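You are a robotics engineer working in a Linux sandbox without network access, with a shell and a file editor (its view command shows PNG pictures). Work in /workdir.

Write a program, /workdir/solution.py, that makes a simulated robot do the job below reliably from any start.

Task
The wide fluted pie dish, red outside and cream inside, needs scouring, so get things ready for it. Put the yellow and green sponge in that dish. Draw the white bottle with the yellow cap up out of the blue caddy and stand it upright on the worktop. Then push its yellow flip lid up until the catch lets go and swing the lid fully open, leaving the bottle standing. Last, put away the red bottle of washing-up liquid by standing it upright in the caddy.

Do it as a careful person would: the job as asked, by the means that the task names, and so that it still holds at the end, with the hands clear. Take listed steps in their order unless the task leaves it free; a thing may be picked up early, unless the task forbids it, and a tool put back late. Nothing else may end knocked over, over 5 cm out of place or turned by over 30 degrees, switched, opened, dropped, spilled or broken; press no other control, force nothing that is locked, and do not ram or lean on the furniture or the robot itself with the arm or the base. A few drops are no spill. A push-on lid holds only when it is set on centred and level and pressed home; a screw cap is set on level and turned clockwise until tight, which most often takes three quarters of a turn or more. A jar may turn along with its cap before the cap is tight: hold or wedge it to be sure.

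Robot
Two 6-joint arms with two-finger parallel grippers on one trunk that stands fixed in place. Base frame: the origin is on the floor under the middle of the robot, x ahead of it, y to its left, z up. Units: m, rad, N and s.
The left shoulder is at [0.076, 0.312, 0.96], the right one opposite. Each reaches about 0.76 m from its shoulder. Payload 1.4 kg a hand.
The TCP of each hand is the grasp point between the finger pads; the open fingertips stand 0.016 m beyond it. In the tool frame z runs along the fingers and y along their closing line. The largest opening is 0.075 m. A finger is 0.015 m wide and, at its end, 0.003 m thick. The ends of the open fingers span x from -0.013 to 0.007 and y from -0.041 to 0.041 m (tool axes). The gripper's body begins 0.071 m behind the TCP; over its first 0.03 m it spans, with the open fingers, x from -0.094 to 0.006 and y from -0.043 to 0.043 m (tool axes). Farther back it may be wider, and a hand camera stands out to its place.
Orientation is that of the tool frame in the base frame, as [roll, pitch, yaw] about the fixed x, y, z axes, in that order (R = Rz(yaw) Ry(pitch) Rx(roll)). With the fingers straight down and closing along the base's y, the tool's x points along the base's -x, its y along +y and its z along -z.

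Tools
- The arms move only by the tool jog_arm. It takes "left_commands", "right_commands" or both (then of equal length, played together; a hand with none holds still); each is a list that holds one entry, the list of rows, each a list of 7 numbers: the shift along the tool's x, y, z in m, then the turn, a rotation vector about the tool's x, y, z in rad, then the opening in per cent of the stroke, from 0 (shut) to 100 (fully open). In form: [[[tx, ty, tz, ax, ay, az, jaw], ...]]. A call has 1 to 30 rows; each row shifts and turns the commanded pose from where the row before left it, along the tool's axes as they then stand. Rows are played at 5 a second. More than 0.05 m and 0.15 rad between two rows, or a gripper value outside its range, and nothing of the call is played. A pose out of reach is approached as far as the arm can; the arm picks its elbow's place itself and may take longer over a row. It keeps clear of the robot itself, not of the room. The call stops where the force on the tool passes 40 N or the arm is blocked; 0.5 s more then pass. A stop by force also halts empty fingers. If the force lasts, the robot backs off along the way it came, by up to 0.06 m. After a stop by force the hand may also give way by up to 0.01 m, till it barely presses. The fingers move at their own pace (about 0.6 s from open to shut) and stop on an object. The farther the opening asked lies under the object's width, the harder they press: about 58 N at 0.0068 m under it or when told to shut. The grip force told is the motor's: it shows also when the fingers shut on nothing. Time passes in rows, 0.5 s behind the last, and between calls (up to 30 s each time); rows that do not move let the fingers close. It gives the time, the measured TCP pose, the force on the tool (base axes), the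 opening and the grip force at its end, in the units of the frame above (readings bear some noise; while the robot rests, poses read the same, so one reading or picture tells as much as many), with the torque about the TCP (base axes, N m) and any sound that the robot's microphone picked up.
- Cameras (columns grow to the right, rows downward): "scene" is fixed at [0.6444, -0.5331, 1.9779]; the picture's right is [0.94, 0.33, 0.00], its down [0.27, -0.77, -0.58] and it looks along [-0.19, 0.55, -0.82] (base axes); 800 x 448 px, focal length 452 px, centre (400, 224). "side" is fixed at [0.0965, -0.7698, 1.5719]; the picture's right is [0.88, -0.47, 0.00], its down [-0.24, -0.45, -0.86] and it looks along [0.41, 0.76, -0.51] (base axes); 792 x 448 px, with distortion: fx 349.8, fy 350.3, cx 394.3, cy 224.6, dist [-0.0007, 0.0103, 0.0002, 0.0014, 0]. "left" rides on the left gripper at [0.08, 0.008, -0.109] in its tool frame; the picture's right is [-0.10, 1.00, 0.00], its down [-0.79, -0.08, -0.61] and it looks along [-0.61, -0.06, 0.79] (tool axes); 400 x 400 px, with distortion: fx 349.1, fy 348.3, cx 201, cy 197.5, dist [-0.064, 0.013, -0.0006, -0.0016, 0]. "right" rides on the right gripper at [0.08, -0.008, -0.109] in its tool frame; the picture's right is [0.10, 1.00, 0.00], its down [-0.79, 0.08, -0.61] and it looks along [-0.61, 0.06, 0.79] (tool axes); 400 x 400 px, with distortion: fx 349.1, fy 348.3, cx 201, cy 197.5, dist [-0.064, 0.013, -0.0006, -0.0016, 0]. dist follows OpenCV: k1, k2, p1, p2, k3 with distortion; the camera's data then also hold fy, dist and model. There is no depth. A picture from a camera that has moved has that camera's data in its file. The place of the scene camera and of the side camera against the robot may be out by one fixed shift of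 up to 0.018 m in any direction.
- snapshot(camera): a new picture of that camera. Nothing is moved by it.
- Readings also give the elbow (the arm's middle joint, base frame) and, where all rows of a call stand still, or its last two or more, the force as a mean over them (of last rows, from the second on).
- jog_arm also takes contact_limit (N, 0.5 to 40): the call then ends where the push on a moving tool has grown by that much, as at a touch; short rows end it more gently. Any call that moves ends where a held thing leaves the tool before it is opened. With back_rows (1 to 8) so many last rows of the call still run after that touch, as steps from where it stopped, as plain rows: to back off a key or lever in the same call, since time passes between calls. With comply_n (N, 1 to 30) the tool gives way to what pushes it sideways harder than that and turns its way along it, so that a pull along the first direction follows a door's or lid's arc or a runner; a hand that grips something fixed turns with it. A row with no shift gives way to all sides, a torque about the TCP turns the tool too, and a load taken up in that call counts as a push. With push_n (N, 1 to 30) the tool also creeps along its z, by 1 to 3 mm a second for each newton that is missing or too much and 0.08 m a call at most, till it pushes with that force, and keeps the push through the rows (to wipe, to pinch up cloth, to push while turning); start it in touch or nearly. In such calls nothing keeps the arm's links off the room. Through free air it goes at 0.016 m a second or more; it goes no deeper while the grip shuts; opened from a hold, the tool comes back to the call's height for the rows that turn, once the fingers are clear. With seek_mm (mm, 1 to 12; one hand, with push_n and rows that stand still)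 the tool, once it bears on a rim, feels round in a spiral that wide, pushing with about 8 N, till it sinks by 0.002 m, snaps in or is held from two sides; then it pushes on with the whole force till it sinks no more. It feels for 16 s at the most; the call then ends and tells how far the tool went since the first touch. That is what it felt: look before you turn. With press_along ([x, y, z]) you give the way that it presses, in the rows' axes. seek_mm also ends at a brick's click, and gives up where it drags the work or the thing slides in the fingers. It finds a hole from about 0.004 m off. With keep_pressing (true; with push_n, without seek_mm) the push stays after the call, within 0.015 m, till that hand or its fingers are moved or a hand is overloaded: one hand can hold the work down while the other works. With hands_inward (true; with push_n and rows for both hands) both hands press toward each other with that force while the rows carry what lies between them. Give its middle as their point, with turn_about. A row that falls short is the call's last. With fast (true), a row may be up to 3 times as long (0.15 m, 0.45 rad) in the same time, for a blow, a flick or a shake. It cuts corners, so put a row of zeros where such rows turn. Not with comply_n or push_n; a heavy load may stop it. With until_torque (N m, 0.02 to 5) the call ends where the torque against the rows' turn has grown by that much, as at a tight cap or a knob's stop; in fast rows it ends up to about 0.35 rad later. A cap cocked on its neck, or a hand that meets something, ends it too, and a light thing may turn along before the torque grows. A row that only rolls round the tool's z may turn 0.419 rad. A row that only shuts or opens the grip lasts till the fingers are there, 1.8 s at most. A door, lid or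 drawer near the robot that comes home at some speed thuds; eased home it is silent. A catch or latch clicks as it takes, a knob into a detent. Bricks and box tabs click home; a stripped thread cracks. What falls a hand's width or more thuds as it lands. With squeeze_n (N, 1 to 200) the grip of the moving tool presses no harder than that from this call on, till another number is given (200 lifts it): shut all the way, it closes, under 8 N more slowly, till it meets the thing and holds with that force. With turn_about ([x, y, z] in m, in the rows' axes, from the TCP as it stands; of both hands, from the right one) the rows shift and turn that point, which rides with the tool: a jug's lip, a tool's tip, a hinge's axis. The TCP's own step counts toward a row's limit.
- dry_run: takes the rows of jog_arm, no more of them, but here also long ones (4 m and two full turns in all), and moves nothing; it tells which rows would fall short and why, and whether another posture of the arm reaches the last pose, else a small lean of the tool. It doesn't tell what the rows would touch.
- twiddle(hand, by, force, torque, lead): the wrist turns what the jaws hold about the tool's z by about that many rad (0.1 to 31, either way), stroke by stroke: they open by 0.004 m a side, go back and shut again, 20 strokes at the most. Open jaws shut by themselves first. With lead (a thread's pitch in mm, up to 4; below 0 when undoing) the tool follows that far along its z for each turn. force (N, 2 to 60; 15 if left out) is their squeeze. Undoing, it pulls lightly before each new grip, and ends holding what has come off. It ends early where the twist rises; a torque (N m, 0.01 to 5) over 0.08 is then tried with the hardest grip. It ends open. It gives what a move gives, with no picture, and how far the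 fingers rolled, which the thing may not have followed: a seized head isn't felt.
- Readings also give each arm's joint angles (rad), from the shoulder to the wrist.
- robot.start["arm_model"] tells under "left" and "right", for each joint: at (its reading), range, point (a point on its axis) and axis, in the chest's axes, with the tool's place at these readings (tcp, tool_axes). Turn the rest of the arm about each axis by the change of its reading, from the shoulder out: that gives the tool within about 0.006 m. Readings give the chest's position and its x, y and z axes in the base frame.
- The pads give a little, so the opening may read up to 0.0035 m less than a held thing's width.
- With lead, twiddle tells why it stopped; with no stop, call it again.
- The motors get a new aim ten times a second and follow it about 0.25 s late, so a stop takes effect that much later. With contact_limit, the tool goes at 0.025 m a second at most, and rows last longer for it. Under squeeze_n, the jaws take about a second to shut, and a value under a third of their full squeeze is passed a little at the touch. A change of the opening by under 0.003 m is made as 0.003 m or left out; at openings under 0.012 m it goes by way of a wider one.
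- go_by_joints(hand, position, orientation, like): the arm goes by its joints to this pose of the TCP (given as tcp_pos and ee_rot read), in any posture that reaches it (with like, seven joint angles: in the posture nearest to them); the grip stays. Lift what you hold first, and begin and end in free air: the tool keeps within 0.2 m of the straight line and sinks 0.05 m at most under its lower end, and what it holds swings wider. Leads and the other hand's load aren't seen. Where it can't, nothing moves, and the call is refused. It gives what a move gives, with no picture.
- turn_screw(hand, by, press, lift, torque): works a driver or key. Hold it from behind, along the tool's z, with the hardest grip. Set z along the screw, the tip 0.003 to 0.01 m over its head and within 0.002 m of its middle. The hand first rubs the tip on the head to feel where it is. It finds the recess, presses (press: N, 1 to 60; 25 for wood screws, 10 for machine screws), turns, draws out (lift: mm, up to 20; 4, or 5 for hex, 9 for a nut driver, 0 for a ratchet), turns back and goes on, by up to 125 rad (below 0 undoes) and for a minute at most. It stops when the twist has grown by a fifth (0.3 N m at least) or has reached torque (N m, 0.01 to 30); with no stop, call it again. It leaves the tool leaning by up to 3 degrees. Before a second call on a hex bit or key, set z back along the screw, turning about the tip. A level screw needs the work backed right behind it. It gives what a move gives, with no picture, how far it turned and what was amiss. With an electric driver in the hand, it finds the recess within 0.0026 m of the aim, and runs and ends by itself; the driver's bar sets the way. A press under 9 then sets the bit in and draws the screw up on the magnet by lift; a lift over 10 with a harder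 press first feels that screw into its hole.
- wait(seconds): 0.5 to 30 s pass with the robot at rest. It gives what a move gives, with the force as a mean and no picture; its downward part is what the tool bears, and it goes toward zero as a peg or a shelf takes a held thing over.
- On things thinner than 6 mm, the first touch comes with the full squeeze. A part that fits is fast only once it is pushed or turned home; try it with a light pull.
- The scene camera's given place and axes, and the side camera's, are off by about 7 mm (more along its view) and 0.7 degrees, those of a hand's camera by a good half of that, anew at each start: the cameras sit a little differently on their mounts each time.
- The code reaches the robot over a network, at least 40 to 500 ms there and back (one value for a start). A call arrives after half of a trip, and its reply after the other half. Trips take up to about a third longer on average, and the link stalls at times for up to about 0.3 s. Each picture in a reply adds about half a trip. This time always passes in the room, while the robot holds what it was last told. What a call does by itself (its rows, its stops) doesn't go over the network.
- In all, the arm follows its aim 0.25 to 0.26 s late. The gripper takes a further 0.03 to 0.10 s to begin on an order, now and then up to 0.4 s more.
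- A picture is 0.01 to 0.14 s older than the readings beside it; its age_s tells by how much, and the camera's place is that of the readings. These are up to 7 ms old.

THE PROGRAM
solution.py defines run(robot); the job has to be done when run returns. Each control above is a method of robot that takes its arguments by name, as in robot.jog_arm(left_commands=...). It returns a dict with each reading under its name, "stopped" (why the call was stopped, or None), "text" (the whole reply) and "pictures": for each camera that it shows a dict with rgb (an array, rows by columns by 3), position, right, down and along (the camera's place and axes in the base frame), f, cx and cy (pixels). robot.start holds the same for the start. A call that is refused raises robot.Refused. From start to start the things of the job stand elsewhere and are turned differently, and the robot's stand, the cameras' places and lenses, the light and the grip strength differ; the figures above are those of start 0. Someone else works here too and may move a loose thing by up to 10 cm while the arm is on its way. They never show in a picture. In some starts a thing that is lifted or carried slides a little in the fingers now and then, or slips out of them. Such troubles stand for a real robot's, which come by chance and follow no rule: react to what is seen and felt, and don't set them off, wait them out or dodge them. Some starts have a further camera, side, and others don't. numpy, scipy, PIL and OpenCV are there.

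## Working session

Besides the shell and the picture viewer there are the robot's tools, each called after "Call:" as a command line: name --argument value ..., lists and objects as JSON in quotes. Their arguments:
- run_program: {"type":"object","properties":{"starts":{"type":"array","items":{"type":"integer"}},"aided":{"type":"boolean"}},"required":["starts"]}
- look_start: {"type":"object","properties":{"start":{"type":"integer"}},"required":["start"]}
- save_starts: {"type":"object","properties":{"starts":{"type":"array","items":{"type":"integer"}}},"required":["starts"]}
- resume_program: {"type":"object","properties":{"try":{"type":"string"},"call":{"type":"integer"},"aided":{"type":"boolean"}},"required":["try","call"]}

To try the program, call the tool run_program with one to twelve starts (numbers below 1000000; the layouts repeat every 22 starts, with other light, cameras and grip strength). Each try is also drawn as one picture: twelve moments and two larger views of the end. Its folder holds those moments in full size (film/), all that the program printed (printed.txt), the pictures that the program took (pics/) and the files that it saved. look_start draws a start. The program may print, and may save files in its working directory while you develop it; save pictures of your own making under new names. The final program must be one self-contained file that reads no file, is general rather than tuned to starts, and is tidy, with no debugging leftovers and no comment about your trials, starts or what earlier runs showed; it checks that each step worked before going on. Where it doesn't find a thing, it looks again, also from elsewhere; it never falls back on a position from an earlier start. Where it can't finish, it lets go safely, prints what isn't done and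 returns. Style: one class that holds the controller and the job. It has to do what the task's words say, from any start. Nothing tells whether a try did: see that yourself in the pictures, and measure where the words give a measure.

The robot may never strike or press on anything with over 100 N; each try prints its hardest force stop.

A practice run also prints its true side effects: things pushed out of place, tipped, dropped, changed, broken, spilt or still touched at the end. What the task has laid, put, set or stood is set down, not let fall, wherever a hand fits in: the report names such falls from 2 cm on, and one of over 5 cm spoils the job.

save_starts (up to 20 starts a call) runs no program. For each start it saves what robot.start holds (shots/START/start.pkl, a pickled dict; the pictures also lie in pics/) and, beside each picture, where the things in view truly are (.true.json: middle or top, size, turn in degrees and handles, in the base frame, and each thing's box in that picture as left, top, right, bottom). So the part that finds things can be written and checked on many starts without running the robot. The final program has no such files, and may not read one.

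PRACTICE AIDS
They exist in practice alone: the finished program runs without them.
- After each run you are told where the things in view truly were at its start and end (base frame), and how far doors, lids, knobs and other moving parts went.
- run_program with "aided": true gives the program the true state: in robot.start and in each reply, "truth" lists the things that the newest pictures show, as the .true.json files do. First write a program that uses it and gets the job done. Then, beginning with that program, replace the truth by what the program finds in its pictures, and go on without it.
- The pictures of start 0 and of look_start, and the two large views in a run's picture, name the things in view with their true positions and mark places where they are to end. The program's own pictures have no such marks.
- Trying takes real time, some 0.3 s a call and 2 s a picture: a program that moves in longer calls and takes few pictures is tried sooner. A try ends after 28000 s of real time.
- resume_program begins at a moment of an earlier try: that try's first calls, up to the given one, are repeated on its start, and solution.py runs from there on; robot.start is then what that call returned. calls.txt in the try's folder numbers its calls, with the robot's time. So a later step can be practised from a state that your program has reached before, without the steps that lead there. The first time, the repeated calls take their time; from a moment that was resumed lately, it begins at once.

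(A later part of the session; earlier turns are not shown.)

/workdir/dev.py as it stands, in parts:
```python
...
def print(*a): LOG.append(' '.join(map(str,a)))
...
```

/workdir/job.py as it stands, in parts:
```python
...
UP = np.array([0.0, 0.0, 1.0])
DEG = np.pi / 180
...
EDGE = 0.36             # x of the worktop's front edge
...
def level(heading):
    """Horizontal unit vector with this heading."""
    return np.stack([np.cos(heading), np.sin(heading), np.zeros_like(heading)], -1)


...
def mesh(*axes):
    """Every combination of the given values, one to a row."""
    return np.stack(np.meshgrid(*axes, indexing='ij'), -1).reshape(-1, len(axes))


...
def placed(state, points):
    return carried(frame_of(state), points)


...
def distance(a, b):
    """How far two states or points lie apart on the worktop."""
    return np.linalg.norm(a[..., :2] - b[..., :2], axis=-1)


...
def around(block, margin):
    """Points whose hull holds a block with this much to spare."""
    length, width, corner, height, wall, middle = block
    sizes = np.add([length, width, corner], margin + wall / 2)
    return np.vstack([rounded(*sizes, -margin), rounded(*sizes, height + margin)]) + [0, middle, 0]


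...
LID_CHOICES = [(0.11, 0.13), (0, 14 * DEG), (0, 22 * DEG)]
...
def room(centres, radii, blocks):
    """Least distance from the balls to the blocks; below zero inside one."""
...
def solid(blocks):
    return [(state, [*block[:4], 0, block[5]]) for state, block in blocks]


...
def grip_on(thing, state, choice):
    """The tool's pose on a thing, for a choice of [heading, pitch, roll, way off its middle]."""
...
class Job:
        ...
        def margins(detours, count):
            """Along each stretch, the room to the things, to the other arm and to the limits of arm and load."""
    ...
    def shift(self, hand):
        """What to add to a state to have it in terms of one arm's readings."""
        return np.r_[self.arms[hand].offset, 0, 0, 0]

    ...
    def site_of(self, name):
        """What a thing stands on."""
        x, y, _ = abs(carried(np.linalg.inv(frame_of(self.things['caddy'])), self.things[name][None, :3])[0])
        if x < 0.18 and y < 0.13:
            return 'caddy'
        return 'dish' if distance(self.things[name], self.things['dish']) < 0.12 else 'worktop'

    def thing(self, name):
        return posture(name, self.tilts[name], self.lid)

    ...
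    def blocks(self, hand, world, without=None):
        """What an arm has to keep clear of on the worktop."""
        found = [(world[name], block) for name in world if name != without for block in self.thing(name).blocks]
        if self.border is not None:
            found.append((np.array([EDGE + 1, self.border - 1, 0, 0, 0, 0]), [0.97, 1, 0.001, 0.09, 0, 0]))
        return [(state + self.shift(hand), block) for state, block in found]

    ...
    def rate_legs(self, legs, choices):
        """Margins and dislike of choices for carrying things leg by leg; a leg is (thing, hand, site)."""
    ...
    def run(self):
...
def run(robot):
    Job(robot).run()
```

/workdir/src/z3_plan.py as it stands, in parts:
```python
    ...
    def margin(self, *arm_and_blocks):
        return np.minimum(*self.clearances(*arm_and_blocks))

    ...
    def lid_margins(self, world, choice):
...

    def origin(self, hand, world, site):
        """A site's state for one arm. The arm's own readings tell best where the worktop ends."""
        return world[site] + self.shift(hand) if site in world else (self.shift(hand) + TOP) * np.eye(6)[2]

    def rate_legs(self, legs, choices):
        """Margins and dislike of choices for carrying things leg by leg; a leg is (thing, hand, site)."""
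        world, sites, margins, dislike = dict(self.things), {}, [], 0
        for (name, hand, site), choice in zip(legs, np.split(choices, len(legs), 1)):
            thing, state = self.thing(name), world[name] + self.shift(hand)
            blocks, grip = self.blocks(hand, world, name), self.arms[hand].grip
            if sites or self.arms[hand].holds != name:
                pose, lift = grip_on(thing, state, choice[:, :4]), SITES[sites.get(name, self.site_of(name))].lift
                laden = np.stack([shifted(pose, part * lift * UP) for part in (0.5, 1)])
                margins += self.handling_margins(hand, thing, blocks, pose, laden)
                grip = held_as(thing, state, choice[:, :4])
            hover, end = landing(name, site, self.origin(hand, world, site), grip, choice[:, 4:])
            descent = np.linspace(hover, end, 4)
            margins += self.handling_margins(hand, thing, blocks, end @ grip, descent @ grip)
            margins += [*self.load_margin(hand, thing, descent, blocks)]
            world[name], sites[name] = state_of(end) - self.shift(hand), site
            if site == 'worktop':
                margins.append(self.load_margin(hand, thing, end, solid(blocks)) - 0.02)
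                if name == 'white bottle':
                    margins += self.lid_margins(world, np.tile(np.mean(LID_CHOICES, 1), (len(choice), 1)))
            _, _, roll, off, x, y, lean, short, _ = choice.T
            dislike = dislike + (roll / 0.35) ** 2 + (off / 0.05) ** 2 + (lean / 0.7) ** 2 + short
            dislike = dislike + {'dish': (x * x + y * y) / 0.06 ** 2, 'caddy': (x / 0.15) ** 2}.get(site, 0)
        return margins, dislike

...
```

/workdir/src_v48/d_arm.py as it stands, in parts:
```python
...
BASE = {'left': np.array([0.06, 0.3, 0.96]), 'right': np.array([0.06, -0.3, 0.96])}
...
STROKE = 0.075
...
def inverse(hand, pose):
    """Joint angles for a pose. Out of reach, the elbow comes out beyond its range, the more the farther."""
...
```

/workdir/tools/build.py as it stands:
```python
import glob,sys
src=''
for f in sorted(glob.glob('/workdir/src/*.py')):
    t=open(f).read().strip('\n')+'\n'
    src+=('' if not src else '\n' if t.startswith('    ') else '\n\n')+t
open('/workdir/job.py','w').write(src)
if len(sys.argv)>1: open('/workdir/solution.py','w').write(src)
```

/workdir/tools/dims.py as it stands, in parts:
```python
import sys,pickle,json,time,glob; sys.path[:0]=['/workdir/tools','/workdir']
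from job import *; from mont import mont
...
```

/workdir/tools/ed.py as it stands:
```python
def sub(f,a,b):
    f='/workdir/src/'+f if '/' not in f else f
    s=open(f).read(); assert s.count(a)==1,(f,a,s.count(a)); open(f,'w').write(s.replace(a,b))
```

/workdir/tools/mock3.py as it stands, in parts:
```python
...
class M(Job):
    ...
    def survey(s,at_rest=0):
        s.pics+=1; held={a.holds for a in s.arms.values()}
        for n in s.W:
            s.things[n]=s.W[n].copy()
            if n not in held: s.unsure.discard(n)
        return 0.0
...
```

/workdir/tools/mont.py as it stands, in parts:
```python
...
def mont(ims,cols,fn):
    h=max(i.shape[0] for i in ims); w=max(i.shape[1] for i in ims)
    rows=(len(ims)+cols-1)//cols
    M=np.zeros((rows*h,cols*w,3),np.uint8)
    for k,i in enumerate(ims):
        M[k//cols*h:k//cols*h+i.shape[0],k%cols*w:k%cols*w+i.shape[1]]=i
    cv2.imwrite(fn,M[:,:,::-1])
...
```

View /workdir/view/p.png

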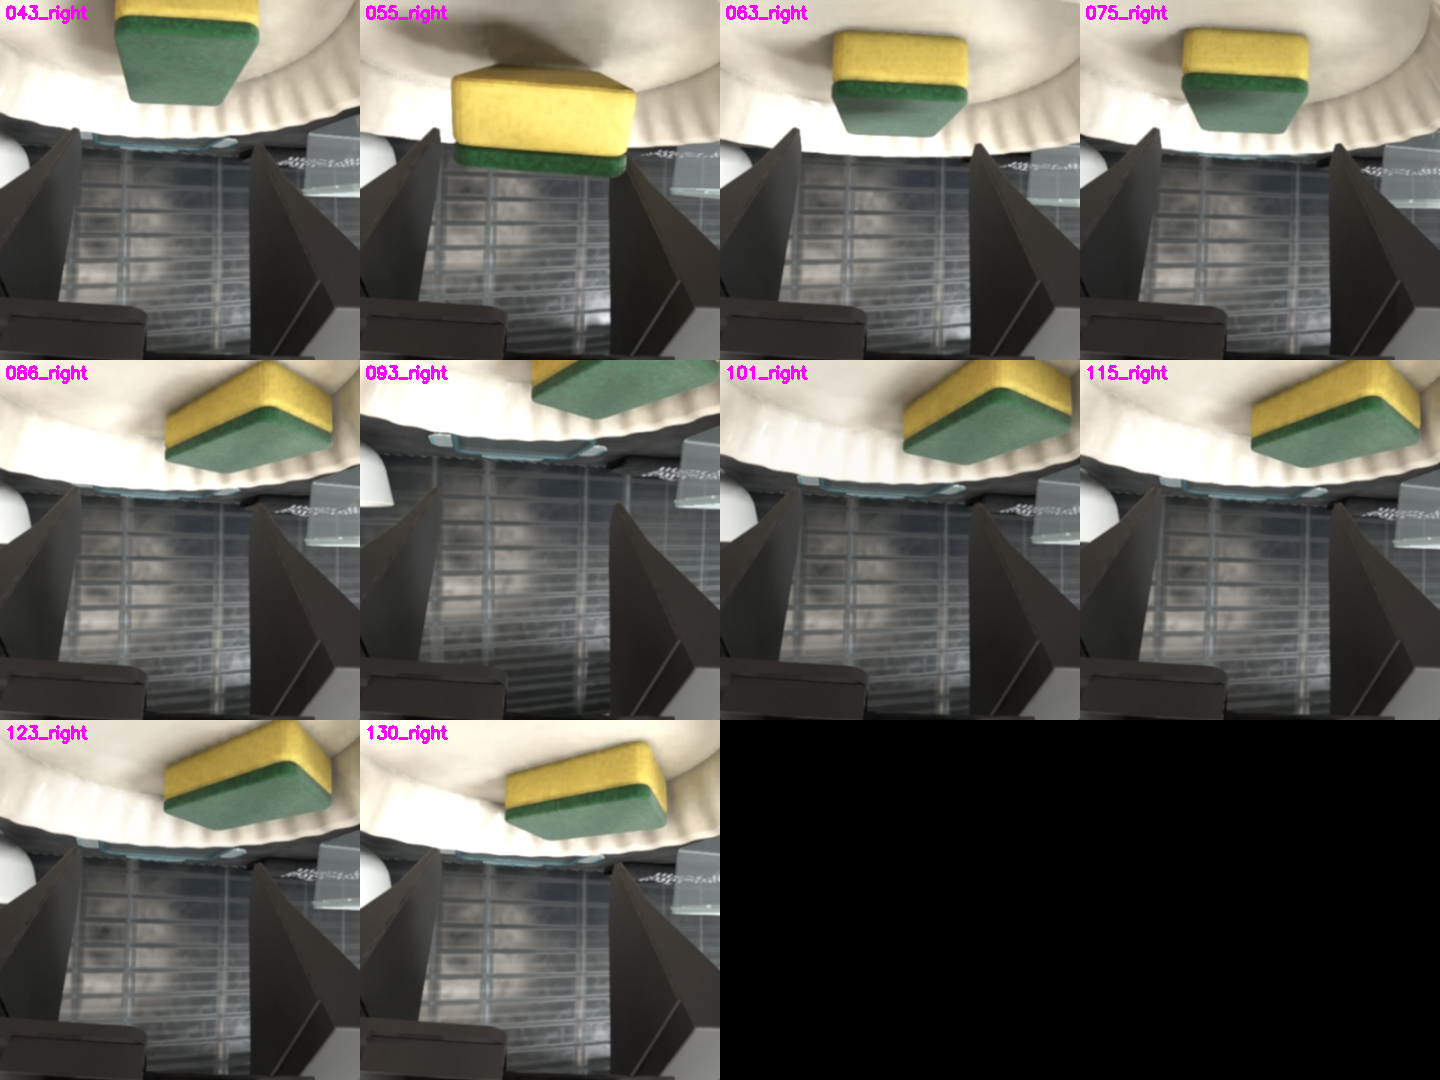

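```bash
cd /workdir/tools && cat > mock4.py <<'EOF'
"""mock4.py LO HI [nudge] [layouts]: planning with noisy places; prints dead ends"""
from mock3 import *
class N(M):
    nudge=0
    def jitter(s,n,a,yaw=0):
        s.W[n]=s.W[n]+np.r_[s.rng.normal(size=2)*a,0,s.rng.normal()*yaw,0,0]
    def let_go(s,h):
        n=s.arms[h].holds; super().let_go(h)
        if n: s.W[n][2]=s.things[n][2]; s.jitter(n,0.004 if s.site_of(n)=='caddy' else 0.009,0.08)
    def recover(s,*a):
        s.k=getattr(s,'k',0)+1
        if s.k>2: raise SystemExit
        super().recover(*a)
    def move(s,names):
        for _ in range(200):
            d=np.r_[level(s.rng.uniform(0,7))*s.rng.uniform(0.04,0.1),s.rng.uniform(-0.4,0.4)*(names[0]!='caddy'),0,0]
            rest=s.blocks('left',{n:v for n,v in s.W.items() if n not in names})[:-1]
            pts=np.vstack([placed(s.W[n]+d,around(b,0.0)*[1,1,0]+0.01*UP) for n in names for b in s.thing(n).blocks[:1]])
            if pts[:,0].min()>EDGE+0.02 and pts[:,0].max()<0.85 and room(pts,0.0,solid(rest))>0.015: break
        else: return
        for n in names: s.W[n]=s.W[n]+d
        s.out.append(f'<{names[0][0]} {d[0]*1e3:.0f},{d[1]*1e3:.0f}>'); s.survey()
    def best_plan(s,name,*a):
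        if s.nudge and s.rng.random()<0.35:
            s.nudge-=1; n=s.rng.choice([name,name,'dish' if name=='sponge' else name])
            if s.site_of(n)!='caddy': s.move([n])
        return super().best_plan(name,*a)
def go(seed,nudge,lay=None):
    i=seed%22 if lay is None else lay[seed%len(lay)]
    m=N(i); m.rng=np.random.default_rng(seed); m.random=np.random.default_rng(seed); m.nudge=nudge; t=time.time()
    for n in ('sponge','red bottle','dish'): m.jitter(n,0.008,0.08*(n!='dish'))
    d=np.r_[m.rng.normal(size=2)*0.01+[0.008,0],0,0,0,0]
    for n in m.W: m.W[n]=m.W[n]+d
    job.print=lambda *a:m.out.append('\n     !!'+' '.join(map(str,a))) if a[0] not in('Next:','The job is done.') else 0
    try: m.run()
    except SystemExit: m.out.append('DEAD '+' '.join(f'{n[0]}{v[[0,1,3]].round(3)}' for n,v in m.W.items()))
    print(seed,f'L{i} {time.time()-t:.0f}s',*[o for o in m.out if not o.lstrip('-').isdigit()],f"d={distance(m.W['white bottle'],m.W['red bottle']):.2f}",flush=True)
if __name__=='__main__':
    for k in range(int(sys.argv[1]),int(sys.argv[2])): go(k,int(sys.argv[3]) if len(sys.argv)>3 else 0,eval(sys.argv[4]) if len(sys.argv)>4 else None)
EOF
export OMP_NUM_THREADS=1; (timeout 560 python3 mock4.py 0 8 0 [14] > /tmp/m0.txt 2>&1 &) ; timeout 560 python3 mock4.py 0 11 > /tmp/m1.txt 2>&1; cat /tmp/m0.txt /tmp/m1.txt
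```

```text
0 L14 58s |rRw+sRd(23) |sRd(24) |wLw(19) |lid [h130 p3 s14 m33 at 0.44 yaw -62] |rRc(12) d=0.25
1 L14 66s |rRw+sRd(24) |sRd(24) |wLw(22) |lid [h130 p3 s14 m34 at 0.44 yaw -71] |rRc(10) d=0.25
2 L14 63s |rRw+sRd(24) |sRd(24) |wLw(21) |lid [h130 p2 s14 m32 at 0.43 yaw -72] |rLc(0) d=0.34
3 L14 78s |rRw+sRd(22) |sRd(22) |rRw+wLw(23) |wLw(24) |lid [h130 p3 s14 m32 at 0.44 yaw -73] |rRc(17) d=0.21
4 L14 28s |sRd(13) |wLw(22) |lid [h130 p3 s14 m25 at 0.43 yaw -76] |rRc(25) d=0.22
5 L14 61s |rRw+sRd(23) |sRd(24) |wLw(23) |lid [h130 p3 s14 m34 at 0.43 yaw -76] |rLc(6) d=0.35
0 L0 31s |sRd(22) |wLw(17) |lid [h130 p2 s12 m24 at 0.43 yaw -55] |rRc(25) d=0.23
1 L1 26s |sRd(14) |wLw(24) |lid [h130 p2 s13 m29 at 0.44 yaw -66] |rLc(33) d=0.28
2 L2 47s |rRw+sRd(24) |sRd(24) |wLw(20) |lid [h130 p2 s14 m31 at 0.43 yaw -65] |rRc(20) d=0.23
3 L3 54s |rRw+sRd(17) |sRd(17) |wLw(12) |lid [h130 p2 s14 m11 at 0.44 yaw -64] |rLc(31) d=0.49
4 L4 35s |sRd(15) |wLw(17) |lid [h130 p5 s14 m17 at 0.43 yaw -63] |rLc(33) d=0.28
5 L5 29s |sRd(13) |wLw(25) |lid [h130 p3 s13 m34 at 0.44 yaw -74] |rLc(17) d=0.34
6 L6 31s |sRd(12) |wLw(21) |lid [h130 p2 s14 m32 at 0.43 yaw -59] |rRc(23) d=0.23
7 L7 24s |sRd(14) |wLw(29) |lid [h130 p2 s14 m17 at 0.44 yaw -88] |rRc(13) d=0.29
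8 L8 30s |sRd(27) |wLw(19) |lid [h130 p2 s14 m27 at 0.43 yaw -63] |rLc(29) d=0.25
9 L9 30s |sRd(23) |wLw(16) |lid [h130 p5 s14 m23 at 0.45 yaw -60] |rRc(27) d=0.26
10 L10 56s |rRw+sRd(18) |sRd(20) |wLw(21) |lid [h130 p3 s14 m33 at 0.42 yaw -67] |rRc(25) d=0.26
```

```bash
cd /workdir/tools && export OMP_NUM_THREADS=1; sleep 100; cat /tmp/m0.txt | tail -2; cat > /tmp/p.py <<'EOF'
import re
s=open('mock4.py').read()
s=s.replace("""        return super().best_plan(name,*a)
""","""        p=super().best_plan(name,*a); mg=np.array(s.rate_legs(p.legs,p.choice[None])[0])[:,0]
        s.out.append(f"@{mg.argmin()} c{p.cost:.1f} {s.W[p.legs[0][0]][:2].round(2)}->{p.choice[4:6].round(2)}"); return p
""")
open('mock4.py','w').write(s)
EOF
python3 /tmp/p.py; (timeout 400 python3 mock4.py 0 3 0 [14] > /tmp/m0.txt 2>&1 &) ; timeout 400 python3 mock4.py 5 8 0 [14] > /tmp/m1.txt 2>&1; cat /tmp/m0.txt /tmp/m1.txt
```

```text
     !!Trouble: there is no room to move the red bottle DEAD d[ 0.715 -0.269  0.209] c[ 0.614  0.187 -1.571] w[ 0.456 -0.113 -1.083] r[ 0.555 -0.101 -0.035] s[ 0.704 -0.258 -2.999] d=0.10
7 L14 52s |rRw+sRd(24) |sRd(24) |wLw(21) |lid [h130 p2 s14 m30 at 0.44 yaw -74] |rLc(4) d=0.35
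0 L14 59s |rRw+sRd(23) @22 c1.1 [ 0.39 -0.3 ]->[ 0.55 -0.1 ] |sRd(24) @5 c1.0 [ 0.4  -0.05]->[-0.01  0.  ] |wLw(19) @0 c0.8 [0.54 0.09]->[ 0.44 -0.13] |lid [h130 p3 s14 m33 at 0.44 yaw -62] |rRc(12) @0 c1.9 [ 0.55 -0.12]->[ 0.08 -0.06] d=0.25
1 L14 66s |rRw+sRd(24) @22 c1.1 [ 0.4  -0.28]->[ 0.57 -0.09] |sRd(24) @5 c1.1 [ 0.42 -0.03]->[-0.01  0.  ] |wLw(22) @0 c0.5 [0.55 0.1 ]->[ 0.44 -0.12] |lid [h130 p3 s14 m34 at 0.44 yaw -71] |rRc(10) @0 c2.1 [ 0.57 -0.1 ]->[ 0.09 -0.06] d=0.25
2 L14 61s |rRw+sRd(24) @22 c1.0 [ 0.38 -0.26]->[ 0.54 -0.1 ] |sRd(24) @5 c1.0 [ 0.41 -0.04]->[-0.01  0.  ] |wLw(21) @0 c0.7 [0.54 0.1 ]->[ 0.44 -0.12] |lid [h130 p2 s14 m32 at 0.43 yaw -72] |rLc(0) @0 c3.0 [ 0.54 -0.1 ]->[-0.   -0.06] d=0.34
5 L14 64s |rRw+sRd(23) @22 c1.2 [ 0.42 -0.28]->[ 0.58 -0.1 ] |sRd(24) @5 c1.2 [ 0.42 -0.05]->[-0.01  0.  ] |wLw(23) @0 c0.5 [0.57 0.1 ]->[ 0.44 -0.12] |lid [h130 p3 s14 m34 at 0.43 yaw -76] |rLc(6) @0 c1.7 [ 0.57 -0.1 ]->[-0.   -0.06] d=0.35
6 L14 62s |rRw+sRd(23) @22 c1.2 [ 0.41 -0.28]->[ 0.57 -0.09] |sRd(22) @5 c1.2 [ 0.42 -0.03]->[-0.01  0.  ] |wLw(22) @0 c0.6 [0.55 0.1 ]->[ 0.44 -0.11] |lid [h130 p2 s14 m19 at 0.46 yaw -62] 
     !!Trouble: there is no room to move the red bottle 
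     !!Trouble: there is no room to move the red bottle 
     !!Trouble: there is no room to move the red bottle DEAD d[ 0.715 -0.269  0.209] c[ 0.614  0.187 -1.571] w[ 0.456 -0.113 -1.083] r[ 0.555 -0.101 -0.035] s[ 0.704 -0.258 -2.999] d=0.10
7 L14 62s |rRw+sRd(24) @22 c1.1 [ 0.39 -0.29]->[ 0.54 -0.1 ] |sRd(24) @5 c1.0 [ 0.4  -0.03]->[-0.01  0.  ] |wLw(21) @0 c0.7 [0.54 0.1 ]->[ 0.44 -0.13] |lid [h130 p2 s14 m30 at 0.44 yaw -74] |rLc(4) @0 c1.7 [ 0.54 -0.1 ]->[-0.   -0.06] d=0.35
```

```bash
cd /workdir && cat > /tmp/e.py <<'EOF'
import sys; sys.path.insert(0,'tools')
from ed import sub
sub('src/z3_plan.py','''    def origin(self, hand, world, site):''','''    def access(self, world, name):
        """The most room that either hand has to take a bottle, from whichever side."""
        rooms = []
        for hand in BASE:
            choices = mesh(np.arange(-60, 61, 30) * DEG, [0], [0], [0])
            poses = grip_on(self.thing(name), world[name][..., None, :] + self.shift(hand), choices)
            blocks = [(state[..., None, :], block) for state, block in self.blocks(hand, world, name)]
            rooms.append(self.margin(hand, inverse(hand, poses), STROKE, blocks).max(-1))
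        return np.maximum(*rooms)

    def origin(self, hand, world, site):''')
sub('src/z3_plan.py','''                    margins += self.lid_margins(world, np.tile(np.mean(LID_CHOICES, 1), (len(choice), 1)))
''','''                    margins += self.lid_margins(world, np.tile(np.mean(LID_CHOICES, 1), (len(choice), 1)))
                    margins.append(self.access(world, 'red bottle') - 0.005)
''')
EOF
python3 /tmp/e.py; python3 tools/build.py; cat src/d_arm.py; cd tools;  export OMP_NUM_THREADS=1; (timeout 450 python3 mock4.py 0 4 0 [14] > /tmp/m0.txt 2>&1 &) ; timeout 450 python3 mock4.py 4 8 0 [14] > /tmp/m1.txt 2>&1; sleep 20; cat /tmp/m0.txt /tmp/m1.txt
```

```text
# ---------------------------------------------------------------- the arms

BASE = {'left': np.array([0.06, 0.3, 0.96]), 'right': np.array([0.06, -0.3, 0.96])}
OTHER = {'left': 'right', 'right': 'left'}
SHOULDER, UPPER, FORE, WRIST = 0.02, 0.264, np.hypot(0.245, 0.06), 0.074
CRANK = np.arctan2(0.06, 0.245)
WRIST_TO_TCP = np.array([0.044, 0.0, 0.166])
LOWEST = np.array([-2.0, -1.536, CRANK + 0.1, -1.536, -1.536, -2.06])
HIGHEST = np.array([2.0, 2.06, 3.05, 1.536, 1.536, 2.06])
STIFFNESS = np.array([80.0, 80.0, 80.0, 10.0, 10.0, 10.0])        # N m / rad
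FRICTION = np.array([0.008, 0.014, 0.012, 0.007, 0.008, 0.006])   # rad that a moving joint trails its aim
STROKE = 0.075
DRIFT = np.array([0.025, 0.025, 0.035])                           # how far the readings' error varies with the posture
HEAVY = 3.9             # a load that bends the wrist so far that jog_arm, unlike go_by_joints, stops as if blocked

# Corners of one open finger's tip, of that whole finger and of the palm, in the tool frame.
FINGERTIP = np.array([[0.0058, 0.0463, -0.014], [0.0055, 0.0428, 0.002], [0.005, 0.0402, 0.016],
                      [0.0042, 0.0378, 0.016], [-0.0065, 0.0376, 0.016], [-0.02, 0.0376, 0.001]])
FINGER = np.vstack([FINGERTIP, [[0.007, 0.066, -0.056], [0.007, 0.0376, -0.056], [-0.065, 0.0376, -0.04],
                                [-0.065, 0.06, -0.056]]])
PALM = mesh([-0.1, 0.007], [-0.07, 0.07], [-0.064, -0.07])
NAIL = (-0.0015, 0.0, 0.016)        # the end of the shut fingers
MIRROR = np.array([1, -1, 1])


def pointing(heading, pitch, roll=0.0):
    """Tool axes with the fingers along a heading and pitched down; at zero roll they close level, camera below."""
    heading, pitch, roll = np.broadcast_arrays(heading, pitch, roll)
    angles = np.stack([heading, pitch + np.pi / 2, roll], -1)
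    return Rotation.from_euler('ZYZ', angles.reshape(-1, 3)).as_matrix().reshape(heading.shape + (3, 3))


def reaching(point, axes, spot):
    """The pose with these axes that puts a spot of the tool on a point."""
    return frame(point - axes @ np.asarray(spot, float), axes)


def backed(pose, way):
    """The pose drawn back along the fingers."""
    return shifted(pose, -way * pose[..., :3, 2])


def facing(hand, out=0.22, height=0.22, pitch=30 * DEG, heading=0.0):
    """A pose in front of the worktop, facing it; by default the one in which the hand is parked."""
    return frame(BASE[hand] + out * level(heading) + height * UP, pointing(heading, pitch))


def forward(hand, joints):
    """The tool's pose, and a point on each joint's axis with its direction."""
    swing, lift, elbow, bend, side, roll = np.moveaxis(joints[..., None], -2, 0)
    out = level(swing[..., 0])
    across = np.cross(UP, out)
    shoulder = BASE[hand] + SHOULDER * out
    middle = shoulder + UPPER * (np.sin(lift) * out + np.cos(lift) * UP)
    slope = lift + elbow - CRANK
    cuff = middle + FORE * (np.sin(slope) * out + np.cos(slope) * UP)
    ahead = np.sin(lift + elbow + bend) * out + np.cos(lift + elbow + bend) * UP
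    wrist = cuff + WRIST * ahead
    under = np.cross(across, ahead)
    z = np.cos(side) * ahead + np.sin(side) * across
    x = np.cos(roll) * under + np.sin(roll) * np.cross(z, under)
    axes = np.stack([x, np.cross(z, x), z], -1)
    return (frame(wrist + axes @ WRIST_TO_TCP, axes),
            np.stack([BASE[hand] + 0 * out, shoulder, middle, cuff, wrist, wrist], -2),
            np.stack([UP + 0 * out, across, across, across, -under, z], -2))


def inverse(hand, pose):
    """Joint angles for a pose. Out of reach, the elbow comes out beyond its range, the more the farther."""
    x, z = pose[..., :3, 0], pose[..., :3, 2]
    wrist = pose[..., :3, 3] - pose[..., :3, :3] @ WRIST_TO_TCP - BASE[hand]
    swing = np.arctan2(wrist[..., 1], wrist[..., 0])
    out = level(swing)
    side = np.arcsin(np.clip((z * np.cross(UP, out)).sum(-1), -1, 1))
    pitch = np.arctan2(-z[..., 2], (z * out).sum(-1))
    under = -np.sin(pitch)[..., None] * out - np.cos(pitch)[..., None] * UP
    roll = np.arctan2((x * np.cross(z, under)).sum(-1), (x * under).sum(-1))
    far = (wrist * out).sum(-1) - SHOULDER - WRIST * np.cos(pitch)
    high = wrist[..., 2] + WRIST * np.sin(pitch)
    span = np.hypot(far, high)
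    lift = np.arctan2(far, high) - np.arccos(np.clip((span ** 2 + UPPER ** 2 - FORE ** 2) / (2 * span * UPPER), -1, 1))
    elbow = CRANK + np.arccos(np.clip((span ** 2 - UPPER ** 2 - FORE ** 2) / (2 * UPPER * FORE), -1, 1))
    bend = pitch + np.pi / 2 - lift - elbow
    return np.stack([swing, lift, elbow - 5 * np.maximum(span - UPPER - FORE, 0), bend, side, roll], -1)


def slack(joints):
    """How far the joints are from the nearest end of their ranges."""
    return np.minimum(joints - LOWEST, HIGHEST - joints).min(-1)


def spare_reach(joints):
    """How much farther the wrist would get with the elbow straight."""
    return (UPPER + FORE) * (1 - np.cos((joints[..., 2] - CRANK) / 2))


def yielding(hand, joints, force, spot=(0.0, 0.0, 0.0)):
    """How far each soft joint gives under a force that acts at a spot of the tool."""
    pose, points, axes = forward(hand, joints)
    lever = carried(pose, np.array([spot], float)) - points
    return (axes * np.cross(lever, np.asarray(force, float)[..., None, :])).sum(-1) / STIFFNESS


def rows_through(poses):
    """Rows for jog_arm that lead from each pose to the next: one each, or more where one would be too long."""
    for start, end in zip(poses, poses[1:]):
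        way = max(np.linalg.norm((end - start)[:3, 3]) / 0.049, np.linalg.norm(turn_between(start, end)) / 0.148)
        for pose in straight(start, end, int(way) + 1):
            yield [*(pose - start)[:3, 3] @ start[:3, :3], *turn_between(start, pose)]
            start = pose


def corners_of(postures):
    """The few postures of a path between which the joints can move evenly, and not too far at a time."""
    first = 0
    for last in range(1, len(postures)):
        chord, ways = postures[last] - postures[first], np.array(postures[first:last]) - postures[first]
        aside = ways - np.outer(ways @ chord, chord) / (chord @ chord + 1e-9)
        if abs(aside).max() > 0.015 or abs(chord).max() > 0.4:
            first = last - 1
            yield postures[first]
    yield postures[-1]


0 L14 50s |rRw+sRd(23) @22 c1.1 [ 0.39 -0.3 ]->[ 0.55 -0.1 ] |sRd(24) @5 c1.0 [ 0.4  -0.05]->[-0.01  0.  ] |wRw(9) @0 c1.0 [0.54 0.09]->[ 0.44 -0.28] |lid [h130 p3 s14 m34 at 0.44 yaw -73] |rLc(23) @14 c0.8 [ 0.55 -0.12]->[-0.   -0.06] d=0.47
1 L14 44s |rRw+sRd(24) @22 c1.1 [ 0.4  -0.28]->[ 0.57 -0.09] |sRd(24) @5 c1.1 [ 0.42 -0.03]->[-0.01  0.  ] |wLw(20) @0 c0.7 [0.55 0.1 ]->[ 0.44 -0.14] |lid [h130 p3 s14 m33 at 0.44 yaw -75] |rLc(14) @0 c1.3 [ 0.57 -0.1 ]->[-0.   -0.06] d=0.35
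2 L14 45s |rRw+sRd(24) @22 c1.0 [ 0.38 -0.26]->[ 0.54 -0.1 ] |sRd(24) @5 c1.0 [ 0.41 -0.04]->[-0.01  0.  ] |wLw(14) @0 c1.0 [0.54 0.1 ]->[ 0.44 -0.19] |lid [h130 p2 s14 m23 at 0.43 yaw -81] |rLc(30) @0 c0.6 [ 0.54 -0.1 ]->[ 0.   -0.06] d=0.40
4 L14 32s |sRd(13) @5 c2.6 [ 0.41 -0.04]->[-0.01  0.01] |wLw(22) @0 c0.6 [0.55 0.1 ]->[ 0.44 -0.09] |lid [h130 p3 s14 m25 at 0.43 yaw -76] |rRc(25) @8 c1.0 [ 0.41 -0.3 ]->[ 0.07 -0.07] d=0.22
5 L14 54s |rRw+sRd(23) @22 c1.2 [ 0.42 -0.28]->[ 0.58 -0.1 ] |sRd(24) @5 c1.2 [ 0.42 -0.05]->[-0.01  0.  ] |wLw(21) @0 c0.7 [0.57 0.1 ]->[ 0.44 -0.04] |lid [h130 p2 s14 m32 at 0.43 yaw -63] |rRc(20) @14 c1.5 [ 0.57 -0.1 ]->[ 0.08 -0.07] d=0.21
6 L14 51s |rRw+sRd(23) @22 c1.2 [ 0.41 -0.28]->[ 0.57 -0.09] |sRd(22) @5 c1.2 [ 0.42 -0.03]->[-0.01  0.  ] |wLw(19) @0 c0.8 [0.55 0.1 ]->[ 0.44 -0.04] |lid [h130 p1 s12 m17 at 0.46 yaw -48] |rRc(20) @14 c1.5 [ 0.55 -0.1 ]->[ 0.07 -0.07] d=0.18
7 L14 40s |rRw+sRd(24) @22 c1.1 [ 0.39 -0.29]->[ 0.54 -0.1 ] |sRd(24) @5 c1.0 [ 0.4  -0.03]->[-0.01  0.  ] |wLw(13) @0 c1.1 [0.54 0.1 ]->[ 0.44 -0.2 ] |lid [h130 p1 s14 m21 at 0.44 yaw -86] |rLc(33) @14 c0.4 [ 0.54 -0.1 ]->[ 0.   -0.06] d=0.42
```

```bash
cd /workdir && rm -rf /tmp/mk && mkdir -p /tmp/mk && cp job.py /tmp/mk/job.py && cp tools/{mock3,mock4,dims}.py /tmp/mk/ && head -12 tools/dims.py; cd /tmp/mk; sed -i "s#sys.path\[:0\]=\[#sys.path[:0]=['/tmp/mk',#" dims.py; grep -n "sys.path" dims.py
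```

```text
import sys,pickle,json,time,glob; sys.path[:0]=['/workdir/tools','/workdir']
from job import *; from mont import mont
np.set_printoptions(precision=4,suppress=True,linewidth=200)
NAMES=dict(dish='pie dish',caddy='carry caddy',white='cream cleaner',red='washing-up liquid')
def states(things):
    d={x['name']:x for x in things}; T={}
    for k,n in NAMES.items():
        if n in d: x=d[n]; T[k]=np.array([*x['centre'][:2],x['foot_top_z'][0],np.radians(x['yaw']),0,0])
    if 'sponge' in d:
        c=np.array(d['sponge']['corners']); e=[c[1]-c[0],c[2]-c[1]]; e=max(e,key=lambda v:np.hypot(v[0],v[1]))
        T['sponge']=np.array([*d['sponge']['centre'][:2],d['sponge']['centre'][2]-0.016,np.arctan2(e[1],e[0]),0,0])
    return T
1:import sys,pickle,json,time,glob; sys.path[:0]=['/tmp/mk','/workdir/tools','/workdir']
```

```bash
cd /tmp/mk; export OMP_NUM_THREADS=1; nohup sh -c 'python3 mock4.py 100 144 0 > /tmp/mA.txt 2>&1; python3 mock4.py 200 266 1 > /tmp/mB.txt 2>&1' >/dev/null 2>&1 &
cd /workdir; ls runs/048_start65/pics | tail -30 | tr '\n' ' '; ls runs/038_start46/pics/*scene.png | tail -3; ls runs/021_start14/pics/*scene.png | tail -3; cat tools/mont.py
```

```text
212_left.json 212_left.png 219_scene.json 219_scene.png 221_right.json 221_right.png 224_right.json 224_right.png 227_left.json 227_left.png 231_left.json 231_left.png 234_right.json 234_right.png 238_left.json 238_left.png 245_scene.json 245_scene.png 247_right.json 247_right.png 250_right.json 250_right.png 253_left.json 253_left.png 257_left.json 257_left.png 260_right.json 260_right.png 263_left.json 263_left.png runs/038_start46/pics/180_scene.png
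runs/038_start46/pics/182_scene.png
runs/038_start46/pics/190_scene.png
runs/021_start14/pics/169_scene.png
runs/021_start14/pics/176_scene.png
runs/021_start14/pics/179_scene.png
import pickle,numpy as np,cv2,sys
def mont(ims,cols,fn):
    h=max(i.shape[0] for i in ims); w=max(i.shape[1] for i in ims)
    rows=(len(ims)+cols-1)//cols
    M=np.zeros((rows*h,cols*w,3),np.uint8)
    for k,i in enumerate(ims):
        M[k//cols*h:k//cols*h+i.shape[0],k%cols*w:k%cols*w+i.shape[1]]=i
    cv2.imwrite(fn,M[:,:,::-1])
if __name__=='__main__':
  for b in range(4):
    ims=[]
    for i in range(b*6,b*6+6):
        s=pickle.load(open(f'shots/{i}/start.pkl','rb'))
        im=s['pictures']['scene']['rgb'].copy()
        cv2.putText(im,str(i),(10,30),0,1,(255,0,0),2)
        ims.append(im)
    mont(ims,2,f'view/scene{b}.png')
```

```bash
cd /workdir; python3 - <<'EOF'
import sys,cv2,glob
sys.path.insert(0,'tools')
from mont import mont
fs=['runs/048_start65/pics/245_scene.png','runs/038_start46/pics/190_scene.png','runs/021_start14/pics/179_scene.png']
ims=[cv2.imread(f)[:,:,::-1] for f in fs]
h=[cv2.imread(f'runs/048_start65/pics/{k}.png')[:,:,::-1] for k in('247_right','250_right')]
import numpy as np
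ims.append(np.hstack(h))
mont(ims,2,'view/p.png')
EOF
```

```text
(no output)
```

View /workdir/view/p.png

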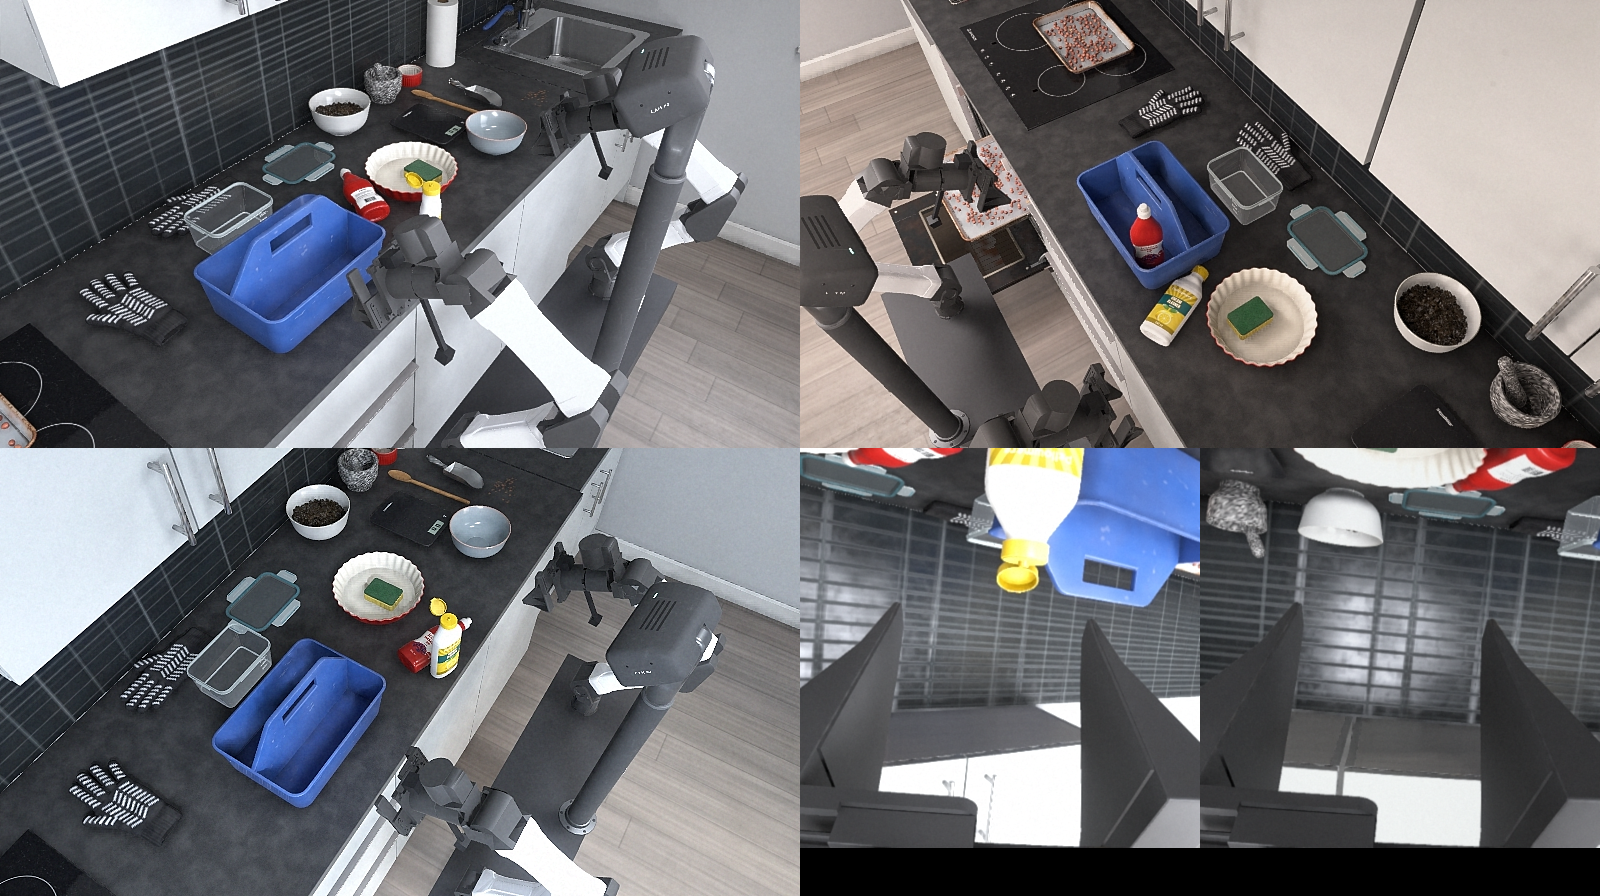

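```bash
cd /workdir; python3 tools/build.py x
```

```text
(no output)
```

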